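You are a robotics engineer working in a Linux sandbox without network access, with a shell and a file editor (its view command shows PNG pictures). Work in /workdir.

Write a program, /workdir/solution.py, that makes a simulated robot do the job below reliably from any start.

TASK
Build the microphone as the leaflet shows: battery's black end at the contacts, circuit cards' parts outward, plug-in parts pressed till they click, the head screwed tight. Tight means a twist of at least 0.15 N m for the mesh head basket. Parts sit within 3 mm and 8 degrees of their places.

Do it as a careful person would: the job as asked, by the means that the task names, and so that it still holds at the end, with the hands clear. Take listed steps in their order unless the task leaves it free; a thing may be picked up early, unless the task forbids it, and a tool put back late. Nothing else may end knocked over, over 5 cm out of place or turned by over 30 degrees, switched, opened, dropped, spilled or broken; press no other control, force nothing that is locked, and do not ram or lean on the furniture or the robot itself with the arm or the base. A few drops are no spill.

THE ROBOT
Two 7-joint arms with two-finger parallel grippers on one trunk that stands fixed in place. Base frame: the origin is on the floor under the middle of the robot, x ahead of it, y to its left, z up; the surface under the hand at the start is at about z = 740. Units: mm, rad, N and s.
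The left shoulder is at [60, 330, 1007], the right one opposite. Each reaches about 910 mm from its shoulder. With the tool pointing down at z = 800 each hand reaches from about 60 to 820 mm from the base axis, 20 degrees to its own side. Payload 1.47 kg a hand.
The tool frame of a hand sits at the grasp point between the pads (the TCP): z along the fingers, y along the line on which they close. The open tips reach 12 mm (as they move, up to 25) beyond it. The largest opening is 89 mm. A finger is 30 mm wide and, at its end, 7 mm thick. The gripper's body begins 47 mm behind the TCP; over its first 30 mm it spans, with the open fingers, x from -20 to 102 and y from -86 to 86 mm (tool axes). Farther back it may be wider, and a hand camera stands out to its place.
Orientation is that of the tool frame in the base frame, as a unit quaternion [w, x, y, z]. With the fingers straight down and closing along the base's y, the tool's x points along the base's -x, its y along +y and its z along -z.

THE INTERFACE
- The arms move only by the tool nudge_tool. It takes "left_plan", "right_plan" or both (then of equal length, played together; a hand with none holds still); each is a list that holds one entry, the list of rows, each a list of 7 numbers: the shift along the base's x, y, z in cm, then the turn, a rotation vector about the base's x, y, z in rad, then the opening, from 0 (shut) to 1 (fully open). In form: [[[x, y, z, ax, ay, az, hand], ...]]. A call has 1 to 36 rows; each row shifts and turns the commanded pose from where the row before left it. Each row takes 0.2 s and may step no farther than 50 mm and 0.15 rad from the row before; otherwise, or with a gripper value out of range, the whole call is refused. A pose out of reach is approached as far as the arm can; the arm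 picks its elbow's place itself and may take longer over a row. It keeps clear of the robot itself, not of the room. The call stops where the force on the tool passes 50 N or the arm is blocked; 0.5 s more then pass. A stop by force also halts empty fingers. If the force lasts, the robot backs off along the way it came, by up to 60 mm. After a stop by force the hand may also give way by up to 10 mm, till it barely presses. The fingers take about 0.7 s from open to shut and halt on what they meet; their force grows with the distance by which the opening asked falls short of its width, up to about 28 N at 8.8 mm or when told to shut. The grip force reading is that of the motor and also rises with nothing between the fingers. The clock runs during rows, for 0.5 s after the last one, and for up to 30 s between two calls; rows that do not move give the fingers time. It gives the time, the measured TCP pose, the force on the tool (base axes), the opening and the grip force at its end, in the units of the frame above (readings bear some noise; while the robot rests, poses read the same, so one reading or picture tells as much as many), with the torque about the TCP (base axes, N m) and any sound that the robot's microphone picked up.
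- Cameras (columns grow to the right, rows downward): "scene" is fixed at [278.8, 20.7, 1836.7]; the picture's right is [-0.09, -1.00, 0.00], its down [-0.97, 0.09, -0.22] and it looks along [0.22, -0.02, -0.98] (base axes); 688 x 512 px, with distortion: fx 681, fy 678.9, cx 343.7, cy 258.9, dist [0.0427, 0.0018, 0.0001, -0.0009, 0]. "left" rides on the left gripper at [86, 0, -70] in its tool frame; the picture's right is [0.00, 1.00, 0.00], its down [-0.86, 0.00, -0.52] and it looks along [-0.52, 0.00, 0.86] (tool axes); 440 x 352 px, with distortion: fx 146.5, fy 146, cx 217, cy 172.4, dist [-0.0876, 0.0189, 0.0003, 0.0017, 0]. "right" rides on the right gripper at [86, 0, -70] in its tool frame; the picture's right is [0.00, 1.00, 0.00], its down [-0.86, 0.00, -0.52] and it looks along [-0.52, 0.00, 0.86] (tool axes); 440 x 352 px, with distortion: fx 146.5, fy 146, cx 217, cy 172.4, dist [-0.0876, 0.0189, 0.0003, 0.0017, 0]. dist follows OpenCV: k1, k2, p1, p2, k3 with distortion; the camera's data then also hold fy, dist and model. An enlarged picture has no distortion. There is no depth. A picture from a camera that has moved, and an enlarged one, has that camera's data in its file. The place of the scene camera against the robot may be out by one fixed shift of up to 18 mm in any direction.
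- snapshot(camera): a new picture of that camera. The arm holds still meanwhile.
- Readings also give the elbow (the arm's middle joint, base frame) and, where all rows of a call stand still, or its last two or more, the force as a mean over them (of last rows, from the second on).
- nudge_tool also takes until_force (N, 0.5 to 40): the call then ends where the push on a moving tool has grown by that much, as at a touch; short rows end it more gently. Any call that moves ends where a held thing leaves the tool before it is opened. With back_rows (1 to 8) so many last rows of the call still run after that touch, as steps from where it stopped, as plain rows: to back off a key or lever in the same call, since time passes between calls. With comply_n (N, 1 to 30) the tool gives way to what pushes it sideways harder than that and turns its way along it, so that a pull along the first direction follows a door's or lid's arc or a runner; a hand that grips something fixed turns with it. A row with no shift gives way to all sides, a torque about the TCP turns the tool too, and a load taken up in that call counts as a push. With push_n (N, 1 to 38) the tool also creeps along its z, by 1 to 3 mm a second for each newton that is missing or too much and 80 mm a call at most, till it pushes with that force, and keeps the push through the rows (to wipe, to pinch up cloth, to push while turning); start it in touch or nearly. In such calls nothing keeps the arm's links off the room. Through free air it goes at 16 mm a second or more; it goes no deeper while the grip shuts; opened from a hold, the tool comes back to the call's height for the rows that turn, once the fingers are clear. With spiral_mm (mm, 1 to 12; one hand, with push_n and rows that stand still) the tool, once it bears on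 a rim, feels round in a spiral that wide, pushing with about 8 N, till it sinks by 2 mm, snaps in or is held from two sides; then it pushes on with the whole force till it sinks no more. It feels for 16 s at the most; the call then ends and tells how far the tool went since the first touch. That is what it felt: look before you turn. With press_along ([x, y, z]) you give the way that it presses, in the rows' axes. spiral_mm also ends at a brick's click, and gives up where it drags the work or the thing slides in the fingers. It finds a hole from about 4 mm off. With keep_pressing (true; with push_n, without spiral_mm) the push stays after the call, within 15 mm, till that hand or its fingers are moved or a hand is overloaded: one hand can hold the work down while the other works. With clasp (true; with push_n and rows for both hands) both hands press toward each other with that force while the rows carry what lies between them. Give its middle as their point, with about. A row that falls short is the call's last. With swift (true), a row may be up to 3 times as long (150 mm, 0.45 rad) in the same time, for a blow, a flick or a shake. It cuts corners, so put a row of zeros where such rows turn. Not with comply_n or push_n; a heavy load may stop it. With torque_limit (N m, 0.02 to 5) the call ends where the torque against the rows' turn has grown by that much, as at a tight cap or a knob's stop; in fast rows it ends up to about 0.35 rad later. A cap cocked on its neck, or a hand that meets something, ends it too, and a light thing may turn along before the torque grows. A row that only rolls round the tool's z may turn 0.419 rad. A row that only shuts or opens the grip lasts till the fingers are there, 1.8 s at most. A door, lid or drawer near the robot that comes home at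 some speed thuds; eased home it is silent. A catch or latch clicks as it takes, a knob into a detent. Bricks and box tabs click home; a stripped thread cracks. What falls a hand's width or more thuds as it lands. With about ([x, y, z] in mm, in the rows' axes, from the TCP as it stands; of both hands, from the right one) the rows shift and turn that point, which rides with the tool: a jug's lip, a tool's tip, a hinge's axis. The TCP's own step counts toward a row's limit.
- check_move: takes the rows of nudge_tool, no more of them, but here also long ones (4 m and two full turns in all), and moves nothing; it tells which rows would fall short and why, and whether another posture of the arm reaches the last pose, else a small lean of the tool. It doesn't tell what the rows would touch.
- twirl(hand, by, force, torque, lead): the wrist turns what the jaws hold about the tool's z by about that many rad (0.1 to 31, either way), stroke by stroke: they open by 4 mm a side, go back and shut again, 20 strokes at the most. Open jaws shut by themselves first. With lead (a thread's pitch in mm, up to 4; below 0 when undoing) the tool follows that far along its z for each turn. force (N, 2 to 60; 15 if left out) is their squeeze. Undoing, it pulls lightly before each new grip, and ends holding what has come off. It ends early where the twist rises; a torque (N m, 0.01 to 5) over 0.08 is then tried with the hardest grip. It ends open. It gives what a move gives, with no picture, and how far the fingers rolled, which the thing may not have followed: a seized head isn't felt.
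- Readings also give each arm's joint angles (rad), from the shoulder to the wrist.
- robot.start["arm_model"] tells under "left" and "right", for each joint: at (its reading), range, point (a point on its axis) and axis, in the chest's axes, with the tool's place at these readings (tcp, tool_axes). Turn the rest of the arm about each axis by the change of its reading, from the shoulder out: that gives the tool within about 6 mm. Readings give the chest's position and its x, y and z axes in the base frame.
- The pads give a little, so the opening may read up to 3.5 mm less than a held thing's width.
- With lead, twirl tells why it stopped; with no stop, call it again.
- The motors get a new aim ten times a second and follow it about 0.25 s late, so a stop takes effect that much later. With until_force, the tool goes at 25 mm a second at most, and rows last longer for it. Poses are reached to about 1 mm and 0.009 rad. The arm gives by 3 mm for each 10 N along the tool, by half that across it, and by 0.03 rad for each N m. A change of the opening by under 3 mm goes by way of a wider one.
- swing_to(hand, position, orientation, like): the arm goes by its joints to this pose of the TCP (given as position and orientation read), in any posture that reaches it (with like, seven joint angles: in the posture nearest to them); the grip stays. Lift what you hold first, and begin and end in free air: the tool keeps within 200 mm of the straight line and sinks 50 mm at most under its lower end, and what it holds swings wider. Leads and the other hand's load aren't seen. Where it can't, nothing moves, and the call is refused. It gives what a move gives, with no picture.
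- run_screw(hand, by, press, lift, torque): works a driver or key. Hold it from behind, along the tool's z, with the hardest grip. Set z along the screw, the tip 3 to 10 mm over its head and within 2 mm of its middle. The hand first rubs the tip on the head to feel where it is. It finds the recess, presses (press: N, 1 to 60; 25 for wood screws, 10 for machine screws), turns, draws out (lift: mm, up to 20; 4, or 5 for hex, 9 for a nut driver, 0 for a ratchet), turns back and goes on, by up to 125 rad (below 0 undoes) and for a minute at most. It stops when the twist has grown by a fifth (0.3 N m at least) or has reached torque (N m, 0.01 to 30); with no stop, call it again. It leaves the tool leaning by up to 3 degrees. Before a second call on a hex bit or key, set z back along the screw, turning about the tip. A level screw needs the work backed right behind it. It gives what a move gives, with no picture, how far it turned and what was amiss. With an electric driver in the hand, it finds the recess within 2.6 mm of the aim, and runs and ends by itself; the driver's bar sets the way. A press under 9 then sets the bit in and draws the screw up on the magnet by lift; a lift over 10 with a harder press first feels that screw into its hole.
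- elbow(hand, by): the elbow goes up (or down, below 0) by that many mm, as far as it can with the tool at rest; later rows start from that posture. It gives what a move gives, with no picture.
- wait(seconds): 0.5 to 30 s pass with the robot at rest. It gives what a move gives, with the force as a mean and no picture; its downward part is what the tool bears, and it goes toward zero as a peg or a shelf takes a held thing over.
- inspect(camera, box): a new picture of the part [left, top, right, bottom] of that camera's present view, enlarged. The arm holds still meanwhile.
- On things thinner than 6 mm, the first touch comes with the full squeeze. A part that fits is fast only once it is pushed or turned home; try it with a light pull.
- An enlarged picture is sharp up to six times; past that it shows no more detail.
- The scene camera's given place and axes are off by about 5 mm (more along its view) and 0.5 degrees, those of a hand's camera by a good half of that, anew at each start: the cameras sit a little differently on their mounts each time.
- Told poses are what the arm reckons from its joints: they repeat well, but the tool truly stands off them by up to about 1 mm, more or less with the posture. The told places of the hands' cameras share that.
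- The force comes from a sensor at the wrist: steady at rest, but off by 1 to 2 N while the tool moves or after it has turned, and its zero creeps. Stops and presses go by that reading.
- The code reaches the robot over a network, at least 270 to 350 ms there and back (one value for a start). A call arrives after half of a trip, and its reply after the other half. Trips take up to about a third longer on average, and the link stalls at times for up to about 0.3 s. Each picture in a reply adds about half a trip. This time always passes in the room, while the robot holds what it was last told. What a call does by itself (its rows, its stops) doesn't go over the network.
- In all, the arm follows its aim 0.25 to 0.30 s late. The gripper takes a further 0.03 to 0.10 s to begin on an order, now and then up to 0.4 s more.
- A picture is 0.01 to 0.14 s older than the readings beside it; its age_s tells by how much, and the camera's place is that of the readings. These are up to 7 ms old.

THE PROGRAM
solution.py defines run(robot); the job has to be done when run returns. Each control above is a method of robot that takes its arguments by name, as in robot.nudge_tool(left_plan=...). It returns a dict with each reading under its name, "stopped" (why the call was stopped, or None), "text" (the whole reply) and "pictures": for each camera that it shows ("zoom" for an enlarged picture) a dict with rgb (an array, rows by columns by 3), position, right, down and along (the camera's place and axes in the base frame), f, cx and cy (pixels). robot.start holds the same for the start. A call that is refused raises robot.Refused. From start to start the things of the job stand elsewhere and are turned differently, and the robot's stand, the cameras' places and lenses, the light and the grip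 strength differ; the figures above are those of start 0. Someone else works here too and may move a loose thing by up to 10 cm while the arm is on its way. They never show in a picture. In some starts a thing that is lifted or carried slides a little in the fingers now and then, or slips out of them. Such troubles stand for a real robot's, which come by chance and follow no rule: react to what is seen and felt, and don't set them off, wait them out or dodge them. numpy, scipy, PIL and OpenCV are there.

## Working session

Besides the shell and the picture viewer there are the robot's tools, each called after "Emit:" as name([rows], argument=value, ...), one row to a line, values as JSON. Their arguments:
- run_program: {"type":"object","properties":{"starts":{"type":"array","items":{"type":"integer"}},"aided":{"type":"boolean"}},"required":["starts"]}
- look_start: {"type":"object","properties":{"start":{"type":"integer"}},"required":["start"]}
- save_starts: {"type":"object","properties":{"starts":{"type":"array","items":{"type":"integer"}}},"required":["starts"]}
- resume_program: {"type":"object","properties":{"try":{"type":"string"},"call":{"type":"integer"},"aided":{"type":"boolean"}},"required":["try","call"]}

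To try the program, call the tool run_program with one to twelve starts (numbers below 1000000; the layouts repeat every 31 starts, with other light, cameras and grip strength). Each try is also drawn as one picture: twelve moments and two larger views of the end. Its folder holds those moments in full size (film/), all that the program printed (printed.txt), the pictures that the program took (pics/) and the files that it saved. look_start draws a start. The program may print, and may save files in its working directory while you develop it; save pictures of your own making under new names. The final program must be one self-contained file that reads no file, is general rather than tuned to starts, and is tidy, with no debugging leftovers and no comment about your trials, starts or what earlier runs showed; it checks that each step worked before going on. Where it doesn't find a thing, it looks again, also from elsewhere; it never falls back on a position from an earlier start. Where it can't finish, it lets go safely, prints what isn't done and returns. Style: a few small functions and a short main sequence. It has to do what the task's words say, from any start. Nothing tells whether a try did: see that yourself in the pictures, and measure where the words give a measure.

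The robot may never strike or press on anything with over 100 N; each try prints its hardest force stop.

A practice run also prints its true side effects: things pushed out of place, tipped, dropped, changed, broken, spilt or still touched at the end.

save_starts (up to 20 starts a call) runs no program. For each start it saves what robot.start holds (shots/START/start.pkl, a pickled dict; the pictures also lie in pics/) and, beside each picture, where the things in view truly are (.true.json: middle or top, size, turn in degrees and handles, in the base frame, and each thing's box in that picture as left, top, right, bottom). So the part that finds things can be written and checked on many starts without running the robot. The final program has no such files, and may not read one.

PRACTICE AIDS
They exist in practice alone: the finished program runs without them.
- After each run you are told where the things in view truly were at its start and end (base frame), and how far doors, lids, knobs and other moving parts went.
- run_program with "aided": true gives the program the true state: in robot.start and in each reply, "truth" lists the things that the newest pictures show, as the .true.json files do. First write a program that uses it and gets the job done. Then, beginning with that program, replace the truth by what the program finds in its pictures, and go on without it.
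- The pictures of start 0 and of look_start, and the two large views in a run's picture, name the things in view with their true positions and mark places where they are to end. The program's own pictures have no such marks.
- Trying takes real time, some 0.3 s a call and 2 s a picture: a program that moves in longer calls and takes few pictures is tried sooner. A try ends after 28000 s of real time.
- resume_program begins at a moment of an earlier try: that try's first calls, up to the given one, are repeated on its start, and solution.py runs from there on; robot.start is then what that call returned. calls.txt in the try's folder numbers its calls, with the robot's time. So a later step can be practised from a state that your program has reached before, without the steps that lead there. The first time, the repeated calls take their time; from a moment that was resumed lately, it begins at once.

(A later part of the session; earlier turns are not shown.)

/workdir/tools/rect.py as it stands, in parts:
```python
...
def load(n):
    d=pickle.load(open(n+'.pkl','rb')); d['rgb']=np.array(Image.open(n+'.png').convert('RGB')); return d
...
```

```bash
cd /workdir && cat dev/rec.py dev/exp1.py dev/collect.py tools/lib.py tools/parts.py tools/lay.py; ls shots shots/4 shots/4/pics; python3 -c "
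import json;d=json.load(open('shots/4/pics/000_scene.true.json'));print(json.dumps(d)[:6000])"
```

```text
# ---- development only
import pickle, time, os, traceback
from PIL import Image
np.set_printoptions(precision=2,suppress=True,linewidth=200)
np.set_printoptions(legacy='1.25')
LOG=open('log.txt','w'); T0=time.time(); CALLS=[0]; TRUTH={}; SIMT=[0]
def log(*a): print(f'[{CALLS[0]} {SIMT[0]:.0f}s {time.time()-T0:.0f}r]',*a,file=LOG,flush=True)
def shortpose(T):
    z=T[:3,2]; return f"({T[0,3]:.1f},{T[1,3]:.1f},{T[2,3]:.1f}) yaw {heading(T[:3,0]):.1f} z({z[0]:.3f},{z[1]:.3f},{z[2]:.2f})"
class Rec:
    def __init__(s,r): s.r=r; s.start=r.start; s.Refused=r.Refused; s.take(r.start)
    def take(s,r):
        SIMT[0]=r.get('t',SIMT[0])
        seen={}
        for t in r.get('truth') or []: seen.setdefault(t['name'],[]).append(t)
        TRUTH.update(seen)
    def __getattr__(s,n):
        f=getattr(s.r,n)
        def g(**k):
            r=f(**k); CALLS[0]+=1; s.take(r)
            extra={a:b for a,b in r.items() if not a.startswith(('left_','right_','chest','left j','right j')) and a not in('text','t','pictures','truth','taken') and b and n not in('inspect',) and not a.startswith('stopped in')}; extra={a:(b[:90] if a=='stopped' else b) for a,b in extra.items()}
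            if extra: log('   ',n,{a:b for a,b in k.items() if 'plan' not in a and a not in('like','position','orientation')},extra)
            return r
        return g
def dumpview(v,name,**more):
    cv2.imwrite(name+'.jpg',v.rgb[...,::-1],[1,96,cv2.IMWRITE_JPEG_SAMPLING_FACTOR,cv2.IMWRITE_JPEG_SAMPLING_FACTOR_444])
    pickle.dump(dict(camera=v.camera,f=v.f,centre=v.centre,tool=getattr(v,'tool',None),truth=dict(TRUTH),**more),open(name+'.pkl','wb'))
KINDS={'microphone desk base':'base','rubber damping ring':'rubber ring','preamp circuit card':'card','microphone body tube':'tube','brass trim ring':'brass ring','nine volt battery':'battery','microphone frame':'frame','capsule deck':'deck','capsule saddle':'saddle','microphone capsule':'capsule','mesh head basket':'basket','battery cover':'battery cover','gain knob':'gain knob','mute button cap':'mute cap','pop filter':'pop filter'}
def truepose(t):
    s=SHAPES[KINDS[t['name']]]; c=s.centre.copy()
    T=pose(t['centre'])@turn(Z,t['yaw'])
    if t['tilt']>45: T=T@turn(X,90)
    return T@pose(-c)
def trueworld(truth):
    th=[Thing(KINDS[t['name']],truepose(t)) for t in truth if t['name'] in KINDS]
    p=[t for t in th if t.kind=='pop filter'][0]; b=[t for t in th if t.kind=='brass ring'][0]; c=[t for t in th if t.kind=='card']
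    far=max(c,key=lambda t:t.pose[1,3]); yaw=heading(p.pose[:3,3]-far.pose[:3,3])-heading(np.array([655,-35,0]))
    M=turn(Z,yaw); M[:3,3]=b.pose[:3,3]-place(M,[185,5,0]); M[2,3]=749
    th+=[Thing('holders',M),Thing('leaflet',M@pose((50,200,-9)))]
    return th,M
def calibrate(h,base,sp):
    c=place(base.pose,[0,0,TOP]); out=heading(c-h.arm.shoulder); vs=[]
    for yaw,lean,el,dist in [(90,0,58,215),(180,15,75,215),(270,0,58,215)]:
        yaw=out+yaw*h.side; R=turn(turn(Z,out)[:3,1],-lean)@turn(Z,yaw)@DOWN
        eye=c+dist*(np.cos(np.radians(el))*(turn(Z,yaw)@DOWN)[:3,0]+np.sin(np.radians(el))*Z)
        G=shifted(R,eye-place(R,CAMERA[:3,3])); q,ok=h.arm.solve([G])
        if ok[0]: h.travel(sp,G,q[0]); vs.append(h.view(c,125))
    T,M=fit_mount(base.shape,base.pose,vs,finger_shape(h.opening)); h.mount=h.mount@M; d=difference(np.eye(4),M)
    log('calib',h.name,len(vs),shortpose(T),d[:3],np.degrees(d[3:])); base.pose=T
def tr(kind): return [(t['centre'],t['yaw'],t['tilt'],t['foot_top_z']) for n,l in TRUTH.items() for t in l if KINDS.get(n)==kind]
def park(h,sp): h.travel(sp,pose((250,480*h.side,1130))@DOWN)
def back(T,d): return T@pose((0,0,-d))
N=[0]
def see(h,thing,name,radius=None):
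    v=h.view(place(thing.pose,thing.shape.centre),radius or thing.shape.radius+15); N[0]+=1
    dumpview(v,f'{N[0]:03d}_{name}',opening=h.opening,kind=thing.kind,T=thing.pose,mount=h.mount); return v
def take(p,t,things,M):
    h=p.hand; sp=Space(things,M); rel=inverse(t.pose)@p.take.pose
    h.asked=p.take.opening
    clear=max(place(inverse(p.take.pose),place(t.pose,t.shape.corners))[:,2].min()*-1+tip(h.asked)+8,20)
    h.travel(sp,back(p.take.pose,clear+40),h.arm.solve([back(p.take.pose,clear+40)],p.take.joints)[0][0])
    T0=t.pose; vs=[see(h,t,'far')]; t.pose=fit(t.shape,t.pose,vs,trust(6,4),reach=4); T1=t.pose
    h.line(back(t.pose@rel,clear)); vs.append(see(h,t,'near')); t.pose=fit(t.shape,t.pose,vs,trust(6,4),reach=2)
    log('seen',t.kind,'truth',shortpose(T0),'far',shortpose(T1),'both',shortpose(t.pose),support(t.shape,t.pose,vs))
    ok=h.line(t.pose@rel,10,until_force=8); e=difference(t.pose@rel,h.pose)[:3]
    vs.append(see(h,t,'at')); t.pose=fit(t.shape,t.pose,vs,trust(6,4),reach=1); log('   three',shortpose(t.pose))
    G=inverse(h.pose)@t.pose; h.grip(0); G[1,3]-=place(G,[0,0,t.shape.centre[2]])[1] if t.kind not in('card',) else G[1,3]
    log('gripped',ok,e,h.opening,h.force); h.load,h.grasp=t,G
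    h.line(shifted(h.aim,30*Z),10); v=see(h,t,'held'); F=fit(t.shape,t.pose,[v],trust((.4,.4,3),2),reach=2)
    d=difference(G,inverse(h.pose)@F,t.shape.centre); log('held',d[:3],np.degrees(d[3:]),support(t.shape,F,[v]),h.opening); h.grasp=inverse(h.pose)@F; t.pose=F
def put(p,t,step,base,done,things,M,fmax=24):
    h=p.hand; sp=Space([x for x in things if x is not t],M)
    rel=inverse(base.pose)@shifted(p.put.pose@inverse(p.grip),-step.drop*Z)
    goal=lambda up:shifted(base.pose@rel,up*Z)@inverse(h.grasp)
    look=back(goal(step.entry+12),35); h.travel(sp,look,h.arm.solve([look],p.put.joints)[0][0])
    v=see(h,t,'carry'); F=fit(t.shape,t.pose,[v],trust((.4,.4,3),2),reach=3); d=difference(h.grasp,inverse(h.pose)@F,t.shape.centre); log('carry',d[:3],np.degrees(d[3:]),support(t.shape,F,[v])); h.grasp=inverse(h.pose)@F; t.pose=F
    vs=[see(h,base,'base',110),see(h,Thing(t.kind,shifted(base.pose@rel,(step.entry-t.shape.centre[2])*Z)),'site',35)]; others=[(x.shape,x.pose) for x in done+[t]]
    B=fit(base.shape,base.pose,vs,trust(3,(.3,.3,2)),others,reach=3); log('base',shortpose(B),support(base.shape,B,vs,others)); 
    for x in done:
        x.pose=B@inverse(base.pose)@x.pose
    base.pose=B
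    h.line(goal(step.entry+14)); off=np.zeros(3)
    for k in range(3):
        h.line(shifted(goal(step.entry+3),off),6); e=difference(h.pose,goal(step.entry+3))[:3]; log('err',e)
        if norm(e[:2])<.45 or k==2: break
        off[:2]+=e[:2]; h.line(shifted(goal(step.entry+14),off))
    see(h,t,'above'); f0=h.force.copy(); z=lambda:(inverse(base.pose)@t.pose)[2,3]-step.seat[2,3]
    ok=h.line(shifted(goal(-3),off),4,until_force=4); log('touch',ok,'z %.1f'%z(),h.force-f0,difference(h.pose,goal(z()))[:3])
    for k in range(12):
        ok=h.line(shifted(h.aim,-3.0*Z),1); log('  push z %.1f'%z(),h.force-f0,h.opening)
        if h.force[2]-f0[2]>fmax or not ok or z()<step.drop-3.5: break
    see(h,t,'pressed'); h.line(shifted(h.pose,0*Z)); log('relaxed z %.1f'%z(),h.force-f0)
    h.load=None; h.grip(p.put.opening); h.line(back(h.aim,60)); v=see(h,t,'after')
    F=fit(t.shape,base.pose@rel,[v],trust(4,4),others[:-1],reach=4); log('after',shortpose(inverse(base.pose)@F),support(t.shape,F,[v]),'TRUTH',tr(t.kind),tr('base')); t.pose=base.pose@rel
def run(robot):
    robot=Rec(robot); hands=[Hand(robot,n) for n in('left','right')]
    things,M=trueworld(robot.start['truth']); base=[t for t in things if t.kind=='base'][0]; base.pose[2,3]=749; done=[]
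    for h in hands: h.line(pose((250,480*h.side,1130))@DOWN,45)
    for h in hands: calibrate(h,base,Space(things,M)); park(h,Space(things,M))
    last=None
    for step in STEPS[:UPTO]:
        t=[t for t in things if t.kind==step.kind and t not in done][0]
        space=Space([x for x in things if x is not t],M); L=likenesses(t.kind); seat=base.pose@step.seat
        p=best_plan(hands,grips(t.kind),[Site(space,t.pose@L,45,(20,12,6)),Site(space,shifted(seat,step.drop*Z)@L[:24],step.entry-step.drop+15,(8,))])
        log('=====',t.kind,p.hand.name,p.cost,p.width,place(p.grip,[0,0,tip(p.width)]),angle(p.grip[:3,2],-Z))
        if last and last is not p.hand: park(last,Space(things,M))
        last=p.hand
        take(p,t,things,M); put(p,t,step,base,done,things,M); done.append(t)
    park(last,Space(things,M))
UPTO=15
def run(robot):
    robot=Rec(robot); hands=[Hand(robot,n) for n in('left','right')]
    things,M=trueworld(robot.start['truth']); sp=Space(things,M)
    for h in hands: h.line(pose((250,480*h.side,1130))@DOWN,45)
    grid=np.array([(x,y,750) for x in range(250,1001,25) for y in range(-650,651,25)])
    v=scene_view(robot,grid); dumpview(v,'scene')
    base=[t for t in things if t.kind=='base'][0]
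    for h in hands:
        c=place(base.pose,[0,0,TOP]); out=heading(c-h.arm.shoulder); k=0
        for yaw,lean,el,dist in [(90,0,60,230),(90,0,90,230),(180,0,60,230),(180,20,85,230),(180,30,110,230),(270,0,60,230),(270,0,90,230),(225,15,50,200),(135,15,50,200)]:
            yaw=out+yaw*h.side; ax=turn(Z,out)[:3,1]
            R=turn(ax,-lean)@turn(Z,yaw)@DOWN
            eye=c+dist*(np.cos(np.radians(el))*(turn(Z,yaw)@DOWN)[:3,0]+np.sin(np.radians(el))*Z)
            G=shifted(R,eye-place(R,CAMERA[:3,3])); q,ok=h.arm.solve([G])
            if not ok[0]: log('unreach',h.name,yaw,lean,el); continue
            h.travel(sp,G,q[0]); log(h.name,difference(G,h.pose)[:3],h.joints-q[0])
            dumpview(h.view(c,125),f'{h.name}{k}',opening=h.opening)
            if DETAIL and h.name=='left':
                for j,f in enumerate([(0,40),(0,-45),(66,-20),(-66,-25)]): dumpview(h.view(place(base.pose,[*f,TOP+6]),36),f'detail{k}_{j}',opening=h.opening)
            k+=1
        dumpview(h.view(c,1000),f'wide_{h.name}',opening=h.opening)
        if DETAIL and h.name=='left':
            A=h.aim
            for ax in range(3):
                out=[]
                for s in list(np.arange(1,11)*.25)+list(2.5-np.arange(1,11)*.25):
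                    h.line(shifted(A,s*np.eye(3)[ax])); out.append(np.r_[s,h.pose[:3,3]-A[:3,3]])
                log(np.array(out).T)
        h.travel(sp,pose((250,480*h.side,1130))@DOWN)
import sys,glob,pickle,os,time
sys.path.insert(0,'/workdir/tools')
exec(''.join(open(f).read() for f in sorted(glob.glob('/workdir/src/*.py'))))
from rect import tile
np.set_printoptions(precision=2,suppress=True,linewidth=200)
def loadview(n,mount=None,hand=True):
    d=pickle.load(open(n+'.pkl','rb'))
    if 'camera' in d:
        rgb=cv2.imread(n+'.jpg')[...,::-1].copy()
        cam=d['camera'] if mount is None else d['tool']@mount
        v=View(rgb,cam,d['f'],d['centre'],[(hand_shape(d['opening']),d['tool'])] if 'opening' in d and hand else [])
        v.tool=d['tool']
    else:
        rgb=cv2.imread(n+'.png')[...,::-1].copy()
        v=View(rgb,camera_pose(d),d['f'],(d['cx'],d['cy']))
    v.d=d; v.name=n
    return v
def overlay(v,items,k=2,crop=None,gamma=1,others=()):
    im=cv2.resize((255*(v.rgb/255.)**gamma).astype('u1'),None,fx=k,fy=k,interpolation=cv2.INTER_CUBIC)
    for n,(s,T) in enumerate(items):
        p,uv,nn,l=v.outline(s,T,[o for o in items if o[1] is not T]+list(others))
        for u in (uv+.5)*k-.5: cv2.circle(im,(int(u[0]*16),int(u[1]*16)),10,[(255,0,255),(0,255,255),(255,255,0),(0,255,0)][n%4],-1,cv2.LINE_AA,4)
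    if crop is not None:
        c=(v.project(crop[0])*k).astype(int); h=int(crop[1]*v.scale(crop[0])*k)
        im=im[max(0,c[1]-h):c[1]+h,max(0,c[0]-h):c[0]+h]
    return im
def sp(T):
    z=T[:3,2]; return f"({T[0,3]:.2f},{T[1,3]:.2f},{T[2,3]:.2f}) yaw {heading(T[:3,0]):.2f} z({z[0]:.3f},{z[1]:.3f},{z[2]:.2f})"
def fitdims(make,P,free,groups,reach=(2,1,.6,.6),spread=None,sigma=1.0,mounts=True,poseprior=None,verbose=True,viewshift=0):
    """groups: list of dict(T=pose, views=[...], others=[]); each view has .key naming its camera"""
    P=dict(P); keys=sorted({v.key for g in groups for v in g['views'] if v.key}) if mounts else []
    allv=[v for g in groups for v in g['views']]
    nP=len(free); n=nP+6*len(groups)+6*len(keys)+(3*len(allv) if viewshift else 0); P0=dict(P); M={k:np.eye(4) for k in keys}
    for g in groups: g.setdefault('T0',g['T'])
    for v in allv: v.sh=np.zeros(3)
    for w in reach:
        s=make(P); trees=[]
        for f in free:
            e=make({**P,f:P[f]+.02}).edges; trees.append((cKDTree(np.c_[e[:,:3],np.abs(e[:,3:6])*5]),e))
        ms=[]; W=np.zeros((n,n)); pull=np.zeros(n)
        for i,f in enumerate(free): W[i,i]=1/sigma**2; pull[i]=P0[f]-P[f]
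        for gi,g in enumerate(groups):
            T=g['T']; a=nP+6*gi; W[a:a+6,a:a+6]=g.get('W',trust(10,3)); pull[a:a+6]=difference(T,g['T0'],s.centre)
            for v in g['views']:
                off,cl,ln,sl=match_edges(v,s,T,g.get('others',()),w*1.5)
                if not len(off): continue
                rows=s.outline(place(inverse(T),v.eye)); rows=rows[v.shows(place(T,rows[:,:3]),g.get('others',()))]
                J=np.zeros((len(off),n)); J[:,a:a+6]=sl[:,:6]
                if v.key in keys: b=nP+6*len(groups)+6*keys.index(v.key); J[:,b:b+6]=sl[:,7:]
                if viewshift: b=nP+6*len(groups)+6*len(keys)+3*allv.index(v); J[:,b:b+3]=sl[:,7:10]
                for i,(tr,e) in enumerate(trees):
                    k=tr.query(np.c_[rows[:,:3],np.abs(rows[:,3:6])*5])[1]; d=e[k,:3]-rows[:,:3]
                    d-=rows[:,3:6]*np.sum(d*rows[:,3:6],1)[:,None]; d[norm(d)>.1]=0
                    J[:,i]=np.sum((d/.02)@T[:3,:3].T*sl[:,:3],1)
                ms.append((off,cl,ln,J))
        for ki,k in enumerate(keys):
            b=nP+6*len(groups)+6*ki; W[b:b+6,b:b+6]=trust(4,.5); pull[b:b+6]=difference(M[k],np.eye(4))
        if viewshift:
            for vi,v in enumerate(allv):
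                b=nP+6*len(groups)+6*len(keys)+3*vi; W[b:b+3,b:b+3]=np.eye(3)/viewshift**2; pull[b:b+3]=-v.sh
        st=solve_step(ms,np.geomspace(w/2,max(w/4,.15),6),W,pull)
        for i,f in enumerate(free): P[f]+=st[i]
        for gi,g in enumerate(groups): g['T']=nudged(g['T'],st[nP+6*gi:nP+6*gi+6],s.centre)
        for ki,k in enumerate(keys):
            b=nP+6*len(groups)+6*ki; ch=nudged(np.eye(4),st[b:b+6]); M[k]=M[k]@ch
            for v in allv:
                if v.key==k: v.camera=v.camera@ch
        if viewshift:
            for vi,v in enumerate(allv):
                b=nP+6*len(groups)+6*len(keys)+3*vi; v.sh+=st[b:b+3]; v.camera=v.camera@pose(st[b:b+3])
    if verbose:
        print(' '.join(f'{f}={P[f]:.2f}' for f in free))
        for k in keys: d=difference(np.eye(4),M[k]); print(k,d[:3],np.degrees(d[3:]))
    return P,M
exec(open('/workdir/tools/lib.py').read())
R='runs/006_start4/'
MT={'left':nudged(np.eye(4),np.r_[.47,.72,.67,np.radians([.23,-.18,.06])]),'right':nudged(np.eye(4),np.r_[.73,1.44,-.06,np.radians([.27,-.25,.05])])}
def pads(o):
    return Shape(*[Piece('black',box(33,7,tip(o)-42,tip(o)+.5,y=s*(o/2+3.4))) for s in(-1,1)])
def views(n,h,tags=('0','45','90','bot','own')):
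    out=[]
    for t in tags:
        v=loadview(R+f'{n}_{t}'); r=v.d['read']; w,*x=r[h+'_orientation']; tool=pose(r[h+'_position'],Rotation.from_quat([*x,w]).as_matrix())
        v.camera=inverse(tool)@v.camera@MT[v.d['cam']]; v.key=None; v.op=r[h+'_opening']; v.blockers=[(pads(v.op),np.eye(4))]; out.append(v)
    return out
class Q(dict):
    __getattr__=dict.__getitem__
def go(n,h,make,P,T,fixed=(),tags=('0','45','90','bot','own'),reach=(2,1,1,.6,.6)):
    vs=views(n,h,tags); mk=lambda p:make(Q(p)); s=mk(P)
    if not isinstance(T,np.ndarray):
        dep,yaw=T; T=pose((0,0,tip(vs[0].op)-dep+s.size[2]))@turn(Z,yaw)@DOWN
    T=fit(s,T,vs,trust(4,4),reach=4)
    G=[dict(T=T,views=vs)]
    print(n,end=': '); P,_=fitdims(mk,P,[k for k in P if k not in fixed],G,reach=reach,viewshift=.6,mounts=False,sigma=.8)
    print('    ',sp(G[0]['T']),'op',vs[0].op,np.round([support(mk(P),G[0]['T'],[v])[0] for v in vs],2))
    return [overlay(v,[(mk(P),G[0]['T'])],.9,gamma=.7) for v in vs]
import json,glob,pickle
import numpy as np
T={}
for s in range(31):
    th={}
    try:
        for c in ['scene','left','right']:
            for t in json.load(open(f'shots/{s}/pics/000_{c}.true.json'))['things']:
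                th[(t['name'],tuple(t['centre']))]=t
    except FileNotFoundError: continue
    T[s]=list(th.values())
names=sorted({t['name'] for s in T for t in T[s]})
for n in names:
    print(n, [t['size'] for t in T[0] if t['name']==n][:1])
    print('  ', ' | '.join(f"{s}:{t['centre'][0]:.0f},{t['centre'][1]:.0f},{t['centre'][2]:.0f} y{t['yaw']:.0f} t{t['tilt']}" for s in T for t in T[s] if t['name']==n))
for s in T:
    d=pickle.load(open(f'shots/{s}/start.pkl','rb'))
    p=d['pictures']['scene']
    print(s,len(T[s]),p['position'],p['along'],p['right'][:2],p['f'],p['rgb'].shape,d['pictures']['left']['f'],d['left_position'],d['right_position'],d['chest position'][2])
shots:
0
1
10
11
12
13
14
15
16
17
18
19
2
3
4
5
6
7
8
9

shots/4:
pics
start.pkl

shots/4/pics:
000_left.json
000_left.png
000_left.true.json
000_right.json
000_right.png
000_right.true.json
000_scene.json
000_scene.png
000_scene.true.json
{"time_s": 0.0, "things": [{"name": "microphone desk base", "centre": [550.0, -60.0, 768.0], "size": [200.0, 170.0, 39.0], "yaw": -90.0, "tilt": 0, "foot_top_z": [749.0, 788.0], "box": [303, 232, 445, 334]}, {"name": "rubber damping ring", "centre": [681.0, 29.0, 756.0], "size": [44.0, 42.0, 13.0], "yaw": -124.0, "tilt": 0, "foot_top_z": [749.0, 762.0], "box": [363, 203, 387, 228]}, {"name": "preamp circuit card", "centre": [631.0, 200.0, 780.0], "size": [28.0, 8.0, 62.0], "yaw": -90.0, "tilt": 2, "foot_top_z": [749.0, 811.0], "box": [278, 167, 293, 187]}, {"name": "preamp circuit card", "centre": [631.0, 275.0, 780.0], "size": [28.0, 8.0, 62.0], "yaw": -90.0, "tilt": 2, "foot_top_z": [749.0, 811.0], "box": [245, 145, 261, 166]}, {"name": "microphone body tube", "centre": [389.0, 312.0, 785.0], "size": [48.0, 47.0, 72.0], "yaw": -124.0, "tilt": 0, "foot_top_z": [749.0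, 821.0], "box": [134, 239, 159, 263]}, {"name": "brass trim ring", "centre": [535.0, -245.0, 765.0], "size": [52.0, 51.0, 8.0], "yaw": -90.0, "tilt": 0, "foot_top_z": [761.0, 769.0], "box": [441, 351, 474, 382]}, {"name": "nine volt battery", "centre": [576.0, 158.0, 758.0], "size": [26.0, 49.0, 17.0], "yaw": -166.0, "tilt": 0, "foot_top_z": [749.0, 766.0], "box": [270, 207, 299, 231]}, {"name": "microphone frame", "centre": [343.0, 207.0, 796.0], "size": [48.0, 48.0, 112.0], "yaw": -172.0, "tilt": 0, "foot_top_z": [740.0, 852.0], "box": [158, 278, 194, 315]}, {"name": "capsule deck", "centre": [384.0, 79.0, 758.0], "size": [52.0, 52.0, 19.0], "yaw": -15.0, "tilt": 0, "foot_top_z": [749.0, 768.0], "box": [239, 313, 269, 343]}, {"name": "capsule saddle", "centre": [643.0, 316.0, 761.0], "size": [18.0, 13.0, 25.0], "yaw": 25.0, "tilt": 0, "foot_top_z": [749.0, 774.0], "box": [236, 139, 246, 153]}, {"name": "microphone capsule", "centre": [680.0, 205.0, 754.0], "size": [30.0, 10.0, 40.0], "yaw": 137.0, "tilt": 90, "foot_top_z": [749.0, 759.0], "box": [291, 155, 307, 175]}, {"name": "mesh head basket", "centre": [452.0, -258.0, 785.0], "size": [52.0, 51.0, 73.0], "yaw": -107.0, "tilt": 0, "foot_top_z": [749.0, 822.0], "box": [424, 393, 454, 402]}, {"name": "battery cover", "centre": [426.0, 167.0, 760.0], "size": [41.0, 64.0, 22.0], "yaw": 129.0, "tilt": 0, "foot_top_z": [749.0, 771.0], "box": [216, 260, 241, 298]}, {"name": "gain knob", "centre": [331.0, -155.0, 749.0], "size": [26.0, 26.0, 18.0], "yaw": 116.0, "tilt": 0, "foot_top_z": [740.0, 758.0]}, {"name": "mute button cap", "centre": [532.0, -448.0, 756.0], "size": [18.0, 18.0, 15.0], "yaw": 123.0, "tilt": 0, "foot_top_z": [749.0, 764.0], "box": [553, 437, 568, 449]}, {"name": "pop filter", "centre": [595.0, -380.0,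 850.0], "size": [90.0, 14.0, 198.0], "yaw": -90.0, "tilt": 0, "foot_top_z": [751.0, 949.0], "box": [538, 352, 607, 396]}]}
```

```bash
cd /workdir && ls runs/009_start4 | head -50; ls runs/009_start4/film runs/009_start4/pics | head -30; cat runs/009_start4/log.txt | cut -c1-260 | head -150
```

```text
001_far.jpg
001_far.pkl
002_near.jpg
002_near.pkl
003_at.jpg
003_at.pkl
004_held.jpg
004_held.pkl
005_carry.jpg
005_carry.pkl
006_base.jpg
006_base.pkl
007_site.jpg
007_site.pkl
008_above.jpg
008_above.pkl
009_pressed.jpg
009_pressed.pkl
010_after.jpg
010_after.pkl
011_far.jpg
011_far.pkl
012_near.jpg
012_near.pkl
013_at.jpg
013_at.pkl
014_held.jpg
014_held.pkl
015_carry.jpg
015_carry.pkl
016_base.jpg
016_base.pkl
017_site.jpg
017_site.pkl
018_above.jpg
018_above.pkl
019_pressed.jpg
019_pressed.pkl
020_after.jpg
020_after.pkl
021_far.jpg
021_far.pkl
022_near.jpg
022_near.pkl
023_at.jpg
023_at.pkl
024_held.jpg
024_held.pkl
025_carry.jpg
025_carry.pkl
runs/009_start4/film:
00_0s.png
01_26s.png
02_55s.png
03_107s.png
04_140s.png
05_181s.png
06_228s.png
07_286s.png
08_355s.png
09_495s.png
10_628s.png
11_760s.png

runs/009_start4/pics:
000_left.json
000_left.png
000_right.json
000_right.png
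000_scene.json
000_scene.png
006_zoom.json
006_zoom.png
008_zoom.json
008_zoom.png
011_zoom.json
011_zoom.png
015_zoom.json
015_zoom.png
018_zoom.json
[8 20s 21r] calib left 3 (550.2,-59.8,748.6) yaw -89.8 z(-0.001,0.000,1.00) [ 1.23 -1.3  -5.25] [-0.21  0.35 -0.23]
[15 40s 40r] calib right 3 (549.9,-59.2,748.3) yaw -89.7 z(-0.001,0.001,1.00) [ 2.1   0.83 -0.57] [ 0.34 -0.15 -0.08]
[16 45s 46r] ===== battery left 1.1875544879356346 26.4 [ 0.   -8.92 13.66] 14.999999999999996
[21 58s 58r] seen battery truth (576.0,158.0,749.8) yaw -166.0 z(0.000,0.000,1.00) far (575.8,158.2,748.7) yaw -165.5 z(-0.006,0.018,1.00) both (576.6,155.8,751.5) yaw -165.6 z(-0.011,0.024,1.00) (0.6328636140623484, 584.1993022487968)
[23 60s 61r]    three (576.3,157.8,749.6) yaw -165.4 z(-0.002,0.015,1.00)
[24 62s 62r] gripped True [ 0.09 -0.45  0.24] 26.5 [0.3 0.  0.3]
[26 64s 65r] held [0.03 0.02 0.44] [ 0.45 -0.09  0.23] (0.8197809455127819, 254.02613407201395) 26.5
[28 68s 71r] carry [-0.06 -0.14  0.08] [-0.13  0.15  0.23] (0.7609195890205992, 256.25822297683726)
[30 68s 73r] base (550.0,-59.3,747.8) yaw -89.6 z(-0.000,-0.004,1.00) (0.7711329089938306, 2068.193151045441)
[32 72s 77r] err [-0.31  0.49  0.38]
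[34 75s 79r] err [-0.01 -0.11 -0.12]
[36 77s 83r]     nudge_tool {'until_force': 4} {'stopped': 'stopped in row 4 (left hand): the force on the tool changed by as much as was asked; the c'}
[36 77s 83r] touch False z 11.0 [-0.1 -0.1  0. ] [-0.01 -0.11  0.  ]
[37 78s 85r]   push z 9.2 [-0.1  0.2  1.9] 26.5
[38 80s 88r]   push z 7.7 [2.4 0.1 4.6] 26.5
[39 82s 93r]     nudge_tool {} {'stopped': 'stopped in row 3 (left hand): the held thing left the tool; the commanded pose is now the '}
[39 82s 93r]   push z 9.0 [0.1 0.2 1.1] 0.0
[41 83s 97r] relaxed z 9.0 [-0.1  0.1  0.1]
[44 86s 102r] after (-66.0,-26.7,25.8) yaw 0.6 z(-0.012,0.049,1.00) (0.6091871246344076, 285.3496157025892) TRUTH [([524.0, 7.0, 787.0], -90.0, 16, [772.0, 802.0])] [([550.0, -60.0, 768.0], -90.0, 0, [749.0, 788.0])]
[44 86s 119r] ===== rubber ring left 0.8634434614230295 43.7 [0. 0. 4.] 0.0
[48 109s 138r] seen rubber ring truth (681.0,29.0,749.5) yaw -124.0 z(0.000,0.000,1.00) far (680.8,28.9,748.9) yaw -123.7 z(-0.003,-0.016,1.00) both (680.0,27.9,751.4) yaw -123.6 z(-0.006,-0.020,1.00) (0.5206847787617018, 559.4649723645801)
[50 111s 140r]    three (680.3,28.2,750.3) yaw -123.5 z(0.007,-0.004,1.00)
[51 114s 144r] gripped True [-0.18 -0.35  0.39] 42.1 [-0.1  0.   0.2]
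[53 115s 147r] held [-0.26  0.04  0.61] [ 0.49 -0.54  0.05] (0.4263440609684773, 227.8254730397807) 42.1
[56 127s 166r] carry [-0.23  0.01  0.3 ] [-0.37 -0.05  0.08] (0.5619559868034504, 229.32924308930893)
[58 127s 168r] base (551.1,-60.2,747.9) yaw -89.8 z(-0.001,0.001,1.00) (0.7840156705017893, 1528.2785055665836)
[60 131s 173r] err [-0.09 -0.49  0.02]
[62 134s 177r] err [0.31 0.41 0.12]
[64 136s 180r] err [-0.59 -0.19  0.32]
[66 138s 184r]     nudge_tool {'until_force': 4} {'stopped': 'stopped in row 3 (left hand): the force on the tool changed by as much as was asked; the c'}
[66 138s 184r] touch False z 15.4 [0.3 0.3 0.5] [-0.69  0.31 -0.01]
[67 140s 187r]   push z 15.4 [-1.6  1.1  5.1] 42.1
[68 141s 190r]   push z 15.2 [-1.8  0.7  8.6] 42.1
[70 143s 193r] relaxed z 15.2 [-1.5  0.6  8.4]
[73 146s 197r] after (0.5,39.0,23.6) yaw -149.8 z(-0.011,0.086,1.00) (0.2955217294811783, 280.1213139425163) TRUTH [([593.0, -62.0, 788.0], 118.0, 26, [770.0, 807.0])] [([550.0, -60.0, 768.0], -90.0, 0, [749.0, 788.0])]
[73 146s 198r] ===== mute cap right 0.43023000017650564 17.8 [ 0.   -0.02  7.32] 14.999999999999996
[78 160s 210r] seen mute cap truth (532.0,-448.0,748.6) yaw 123.0 z(0.000,0.000,1.00) far (531.5,-447.8,749.1) yaw 123.3 z(0.010,0.013,1.00) both (532.2,-448.2,748.6) yaw 123.1 z(0.010,0.012,1.00) (0.769553725656416, 198.46700823204998)
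[80 162s 212r]    three (532.2,-447.7,748.4) yaw 123.2 z(0.008,0.013,1.00)
[81 164s 213r] gripped True [0.22 0.84 0.5 ] 17.9 [ 0.4  0.  -0.1]
[83 165s 216r] held [-0.17 -0.03 -0.46] [ 0.13 -0.05  0.03] (0.9279560482320695, 54.24190024454567) 17.9
[85 171s 223r] carry [-0.02 -0.01 -0.05] [-0.02 -0.49  0.07] (0.9827352051988518, 52.906148077292976)
[87 171s 226r] base (549.9,-59.4,747.0) yaw -89.9 z(-0.001,0.003,1.00) (0.6108535051775069, 1444.0993303009177)
[89 175s 229r] err [ 0.4  -0.16 -0.71]
[91 178s 233r]     nudge_tool {'until_force': 4} {'stopped': 'stopped in row 4 (right hand): the force on the tool changed by as much as was asked; the '}
[91 178s 233r] touch False z 3.7 [0.6 0.5 0.2] [0.   0.24 0.01]
[92 179s 235r]   push z 3.5 [-0.5 -1.1  5.1] 17.9
[93 181s 238r]     nudge_tool {} {'heard': 'snap'}
[93 181s 238r]   push z 2.6 [-4.  -2.7 10.3] 17.9
[94 182s 242r]   push z 2.6 [-7.5 -4.  16.2] 17.9
[96 184s 248r] relaxed z 2.6 [-7.5 -3.5 16.3]
[99 187s 253r] after (66.2,4.6,27.8) yaw -89.5 z(-0.009,-0.000,1.00) (0.941400267461498, 99.32602025063761) TRUTH [([555.0, -126.0, 783.0], -180.0, 0, [775.0, 790.0])] [([550.0, -60.0, 768.0], -90.0, 0, [749.0, 788.0])]
[99 187s 254r] ===== gain knob left 0.6523318087659252 25.3 [0. 0. 3.] 0.0
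[104 201s 266r] seen gain knob truth (331.0,-155.0,740.1) yaw 116.0 z(0.000,0.000,1.00) far (333.2,-154.0,743.2) yaw 116.0 z(-0.007,-0.014,1.00) both (332.8,-154.5,741.9) yaw 116.3 z(-0.033,0.001,1.00) (0.7173630332277323, 180.23999772492965)
[106 204s 269r]    three (332.2,-154.7,741.0) yaw 116.2 z(-0.044,-0.007,1.00)
[107 207s 271r] gripped True [0.92 0.06 0.61] 26.0 [ 0.2  0.1 -0.2]
[109 208s 273r] held [-0.    0.04 -0.3 ] [-0.02  0.14  0.08] (0.8544797680581108, 66.77768649571514) 26.0
[111 211s 276r] carry [-0.05  0.03  0.18] [-0.1  -0.01  0.08] (0.7582998168340228, 66.78790636082553)
[113 211s 277r] base (549.9,-59.8,746.4) yaw -89.8 z(-0.001,0.004,1.00) (0.8252900806870282, 1516.4764578853562)
[115 215s 279r] err [-1.    0.33  0.63]
[117 218s 281r] err [ 0.4  -0.07  0.13]
[119 220s 283r]     nudge_tool {'until_force': 4} {'stopped': 'stopped in row 5 (left hand): the force on the tool changed by as much as was asked; the c', 'heard': 'snap'}
[119 220s 283r] touch False z 3.1 [ 2.4  0.2 -1.3] [-0.8  -0.67  0.  ]
[120 222s 285r]   push z 3.1 [0.6 2.9 3.3] 26.0
[121 223s 287r]   push z 3.1 [-1.3  4.9  8. ] 26.0
[123 225s 289r] relaxed z 3.0 [-1.7  5.1  8.6]
[126 228s 292r] after (65.6,-47.6,30.1) yaw -150.0 z(0.006,-0.005,1.00) (0.8480460326360848, 89.63742850922554) TRUTH [([502.0, -126.0, 785.0], 120.0, 0, [776.0, 794.0])] [([550.0, -60.0, 768.0], -90.0, 0, [749.0, 788.0])]
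[126 228s 293r] ===== battery cover left 0.36284213690181794 40.6 [ 0.   0.  13.5] 0.0
[130 234s 296r] seen battery cover truth (426.0,167.0,749.2) yaw 129.0 z(0.000,0.000,1.00) far (424.8,166.6,747.2) yaw 129.2 z(0.044,0.038,1.00) both (424.8,166.2,747.1) yaw 129.4 z(0.044,0.050,1.00) (0.6807577557307168, 523.2356939695262)
[132 236s 297r]    three (425.4,166.5,747.9) yaw 129.2 z(0.027,0.038,1.00)
[133 239s 298r] gripped True [ 0.27 -0.24 -0.36] 40.5 [ 0.1  0.2 -0.1]
[135 240s 300r] held [-0.09 -0.01  0.21] [ 0.69  0.16 -0.15] (0.7322082569460169, 201.91516255311035) 40.5
[137 243s 303r] carry [-0.1  -0.04  0.12] [-0.1   0.13  0.01] (0.8119043247049164, 198.40471770676476)
[139 243s 304r] base (549.7,-60.3,746.4) yaw -89.8 z(0.001,0.006,1.00) (0.7128173970862064, 1360.333916619376)
[141 248s 306r] err [-0.31  0.8   0.59]
[143 250s 307r] err [-0.11 -0.2  -0.31]
[145 252s 309r]     nudge_tool {'until_force': 4} {'stopped': 'stopped in row 4 (left hand): the force on the tool changed by as much as was asked; the c'}
[145 252s 309r] touch False z 12.0 [-0.2  0.2  0.8] [-0.21 -0.2   0.  ]
[146 254s 311r]   push z 11.7 [-1.4  1.4  5.2] 40.5
[147 255s 313r]   push z 11.6 [-3.2  3.1 10. ] 40.5
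[149 258s 316r] relaxed z 6.3 [ 0.1  0.2 -0.2]
[152 261s 318r] after (-66.3,-25.3,26.8) yaw -179.9 z(0.001,0.005,1.00) (0.8350691919420549, 261.6126183651474) TRUTH [([525.0, 6.0, 785.0], 90.0, 0, [774.0, 796.0])] [([550.0, -60.0, 768.0], -90.0, 0, [749.0, 788.0])]
[152 261s 319r] ===== frame right 0.6841471919237446 16 [ 0.  0. 58.] 0.0
[158 282s 329r] seen frame truth (343.0,207.0,740.0) yaw -172.0 z(0.000,0.000,1.00) far (342.9,206.4,739.6) yaw -172.1 z(-0.003,0.003,1.00) both (343.1,206.5,738.4) yaw -172.1 z(-0.002,0.004,1.00) (0.6557322501000632, 1311.041708301378)
[160 286s 331r]    three (342.7,206.5,738.9) yaw -172.2 z(0.000,0.005,1.00)
[161 288s 332r] gripped True [-0.04 -0.55  0.25] 16.1 [-0.1  0.2  0.4]
[163 290s 334r] held [ 0.31 -0.1   0.01] [-0.65 -0.29 -0.21] (0.5960002036374594, 580.6853409057276) 16.1
[166 302s 347r] carry [ 0.14  0.01 -0.13] [ 0.07 -0.03 -0.01] (0.6491852092051771, 580.8395517291431)
[168 302s 349r] base (550.3,-59.0,748.3) yaw -89.7 z(-0.001,0.006,1.00) (0.7530939293655791, 1123.680942957424)
[170 307s 351r] err [ 0.09  0.19 -0.  ]
[172 309s 353r]     nudge_tool {'until_force': 4} {'stopped': 'stopped in row 3 (right hand): the force on the tool changed by as much as was asked; the '}
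[172 309s 353r] touch False z 13.1 [ 0.7  1.6 -0.9] [-0.01 -0.01  0.01]
[173 310s 355r]   push z 11.1 [ 0.8  1.8 -0.5] 16.1
[174 312s 357r]   push z 7.3 [ 2.5  0.4 -1.9] 16.1
[175 313s 359r]   push z 5.3 [ 2.2 -0.1  0.2] 16.1
[176 315s 360r]   push z 2.8 [ 2.4 -0.4  0.7] 16.1
[177 316s 362r]   push z 0.9 [ 1.4 -0.7  3.4] 16.1
[178 318s 364r]     nudge_tool {} {'heard': 'snap'}
[178 318s 364r]   push z 0.0 [-2.8 -2.4  8.1] 16.1
[180 319s 367r] relaxed z 0.0 [-2.6 -2.8  7.7]
[183 323s 372r] after (1.6,39.7,26.6) yaw -0.4 z(0.009,-0.000,1.00) (0.6757299767583353, 657.7916149911146) TRUTH [([590.0, -60.0, 831.0], -90.0, 0, [775.0, 887.0])] [([550.0, -60.0, 768.0], -90.0, 0, [749.0, 788.0])]
[183 323s 372r] ===== card left 0.5630434023403627 2 [ 0. -0. 56.] 0.0
[189 340s 380r] seen card truth (633.8,200.0,749.0) yaw -90.0 z(0.000,0.000,1.00) far (633.6,200.6,751.0) yaw -85.4 z(0.001,-0.025,1.00) both (632.9,200.6,749.3) yaw -84.7 z(0.018,-0.022,1.00) (0.4790770999756213, 509.9362359909935)
[191 342s 382r]    three (632.9,200.5,749.8) yaw -84.5 z(0.017,-0.030,1.00)
[192 345s 383r] gripped True [ 0.39  0.37 -0.54] 2.3 [ 1.5  0.2 -0.1]
[193 346s 385r]     nudge_tool {} {'stopped': 'stopped in row 3 (left hand): the held thing left the tool; the commanded pose is now the '}
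[194 346s 385r] held [ 0.06 -0.1   1.1 ] [-0.83 -0.3   0.01] (0.2584772865456613, 129.25502439227589) 0.0
[196 350s 387r] carry [-0.08 -0.05  0.24] [ 0.35 -0.26 -0.24] (0.08608234075436064, 125.14747843406239)
[198 350s 389r] base (549.3,-58.3,750.3) yaw -89.4 z(0.004,0.002,1.00) (0.46388337314108696, 1175.5568314009772)
[200 354s 390r] err [ 0.63  0.4  -0.46]
[202 357s 391r] err [-0.57 -0.1   0.04]
[204 359s 392r] err [0.03 0.1  0.44]
[206 364s 395r]     nudge_tool {'until_force': 4} {'stopped': 'stopped in row 16 (left hand): the force on the tool changed by as much as was asked; the '}
[206 364s 395r] touch False z 13.4 [0.6 0.  0.5] [-0.37  0.6   0.01]
[207 365s 397r]   push z 13.4 [ 1.3 -1.2  3.6] 0.0
[209 367s 399r] relaxed z 13.4 [ 2.5 -2.3  0.2]
[212 370s 401r] after (-2.5,34.2,65.1) yaw -1.2 z(0.021,-0.002,1.00) (0.22598463093881593, 173.93131818748586) TRUTH [([624.0, 202.0, 780.0], -89.0, 2, [749.0, 811.0]), ([623.0, 278.0, 780.0], -89.0, 2, [749.0, 811.0])] [([546.0, -58.0, 768.0], -89.0, 0, [749.
[212 370s 402r] ===== card left 0.5923535815949299 2 [ 0. -0. 56.] 0.0
[216 379s 407r] seen card truth (633.8,275.0,749.0) yaw -90.0 z(0.000,0.000,1.00) far (636.5,278.2,752.2) yaw -89.7 z(0.001,-0.053,1.00) both (636.5,279.4,753.5) yaw -89.9 z(0.005,-0.062,1.00) (0.2778939717809032, 438.9984344600409)
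[218 381s 409r]    three (636.6,280.6,755.7) yaw -90.0 z(-0.002,-0.063,1.00)
[219 383s 410r] gripped True [-0.68  0.96  0.65] 0.0 [-0.2 -0.2  0.1]
[221 384s 411r] held [ 0.06 -0.   -0.11] [ 0.69  0.06 -0.45] (0.38495915170880096, 112.68917513625514) 0.0
[223 392s 416r] carry [0.05 0.01 2.33] [-0.17 -0.19  0.53] (0.1070169720349047, 122.52351407217363)
[225 392s 417r] base (549.7,-59.3,750.9) yaw -89.5 z(0.003,-0.004,1.00) (0.4055726238326571, 1009.086750181113)
[227 397s 418r] err [ 0.81 -1.16 -0.79]
[229 399s 420r] err [-0.29  0.34  0.11]
[231 404s 423r]     nudge_tool {'until_force': 4} {'stopped': 'stopped in row 18 (left hand): the force on the tool changed by as much as was asked; the '}
[231 404s 423r] touch False z 7.1 [0.3 0.4 1.1] [-0.49 -0.06  0.  ]
[232 406s 424r]   push z 7.0 [0.2 2.1 4.1] 0.0
[234 407s 427r] relaxed z 7.1 [1.7 0.8 0.5]
[237 410s 430r] after (0.6,50.3,64.0) yaw -179.9 z(0.005,-0.121,0.99) (0.2262350206650962, 255.06281010664168) TRUTH [([624.0, 202.0, 780.0], -89.0, 2, [749.0, 811.0]), ([624.0, 278.0, 780.0], -89.0, 0, [749.0, 811.0])] [([546.0, -58.0, 768.0], -89.0, 0, [749.
[237 410s 431r] ===== tube right 0.3692621691789937 48 [ 0.   -2.91 25.16] 14.999999999999996
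[245 435s 443r] seen tube truth (389.0,312.0,749.1) yaw -124.0 z(0.000,0.000,1.00) far (384.7,311.2,748.3) yaw -124.0 z(-0.004,0.017,1.00) both (384.7,311.3,746.3) yaw -123.5 z(-0.014,0.011,1.00) (0.3075156204540224, 829.9125185778373)
[247 439s 445r]    three (384.7,311.4,747.4) yaw -123.0 z(-0.012,0.013,1.00)
[248 442s 446r] gripped True [0.17 1.04 0.29] 48.1 [-0.1 -0.2  2. ]
[250 443s 450r] held [-0.2   0.04  0.63] [0.81 1.14 0.37] (0.6091665205105353, 411.3474093989209) 48.1
[252 450s 455r] carry [-0.2  -0.04 -0.14] [-0.   -0.38  0.03] (0.5600997382004571, 407.481820862)
[254 450s 456r] base (550.0,-59.5,752.4) yaw -89.3 z(0.006,-0.001,1.00) (0.4253394566158155, 782.6257389797764)
[256 454s 458r] err [ 0.15 -1.    0.31]
[258 457s 460r] err [-0.35  0.8   0.51]
[260 459s 461r] err [-0.45  0.    0.11]
[262 462s 464r]     nudge_tool {'until_force': 4} {'stopped': 'stopped in row 6 (right hand): the force on the tool changed by as much as was asked; the '}
[262 462s 464r] touch False z 66.2 [ 1.6 -0.7  0.6] [-0.45 -0.3   0.01]
[263 463s 465r]   push z 66.1 [ 0.4 -1.7  5. ] 48.1
[264 465s 467r]   push z 65.7 [-0.6 -2.6  8.4] 48.1
[266 466s 469r] relaxed z 65.3 [-0.3 -2.2  8.3]
[269 470s 473r] after (2.6,39.6,55.1) yaw 179.2 z(-0.046,-0.016,1.00) (0.23620582661441245, 404.97854293648845) TRUTH [([594.0, -67.0, 904.0], 85.0, 21, [858.0, 949.0])] [([546.0, -58.0, 768.0], -89.0, 0, [749.0, 788.0])]
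[269 470s 476r] ===== deck left 0.8245489465428093 43 [3.73 3.73 7.49] 14.999999999999996
[274 485s 483r] seen deck truth (384.0,79.0,748.6) yaw -15.0 z(0.000,0.000,1.00) far (376.9,77.4,742.2) yaw -15.5 z(0.132,0.097,0.99) both (377.2,77.5,745.0) yaw -14.9 z(0.130,0.110,0.99) (0.38814013302788014, 1251.1035334138005)
[276 487s 484r]    three (377.1,77.5,744.8) yaw -15.0 z(0.128,0.116,0.98)
[277 489s 485r]     nudge_tool {} {'stopped': 'stopped in row 1 (left hand): the force on the tool passed its limit at 50 N (the readings', 'stops so far': '1, the hardest at 50 N'}
```

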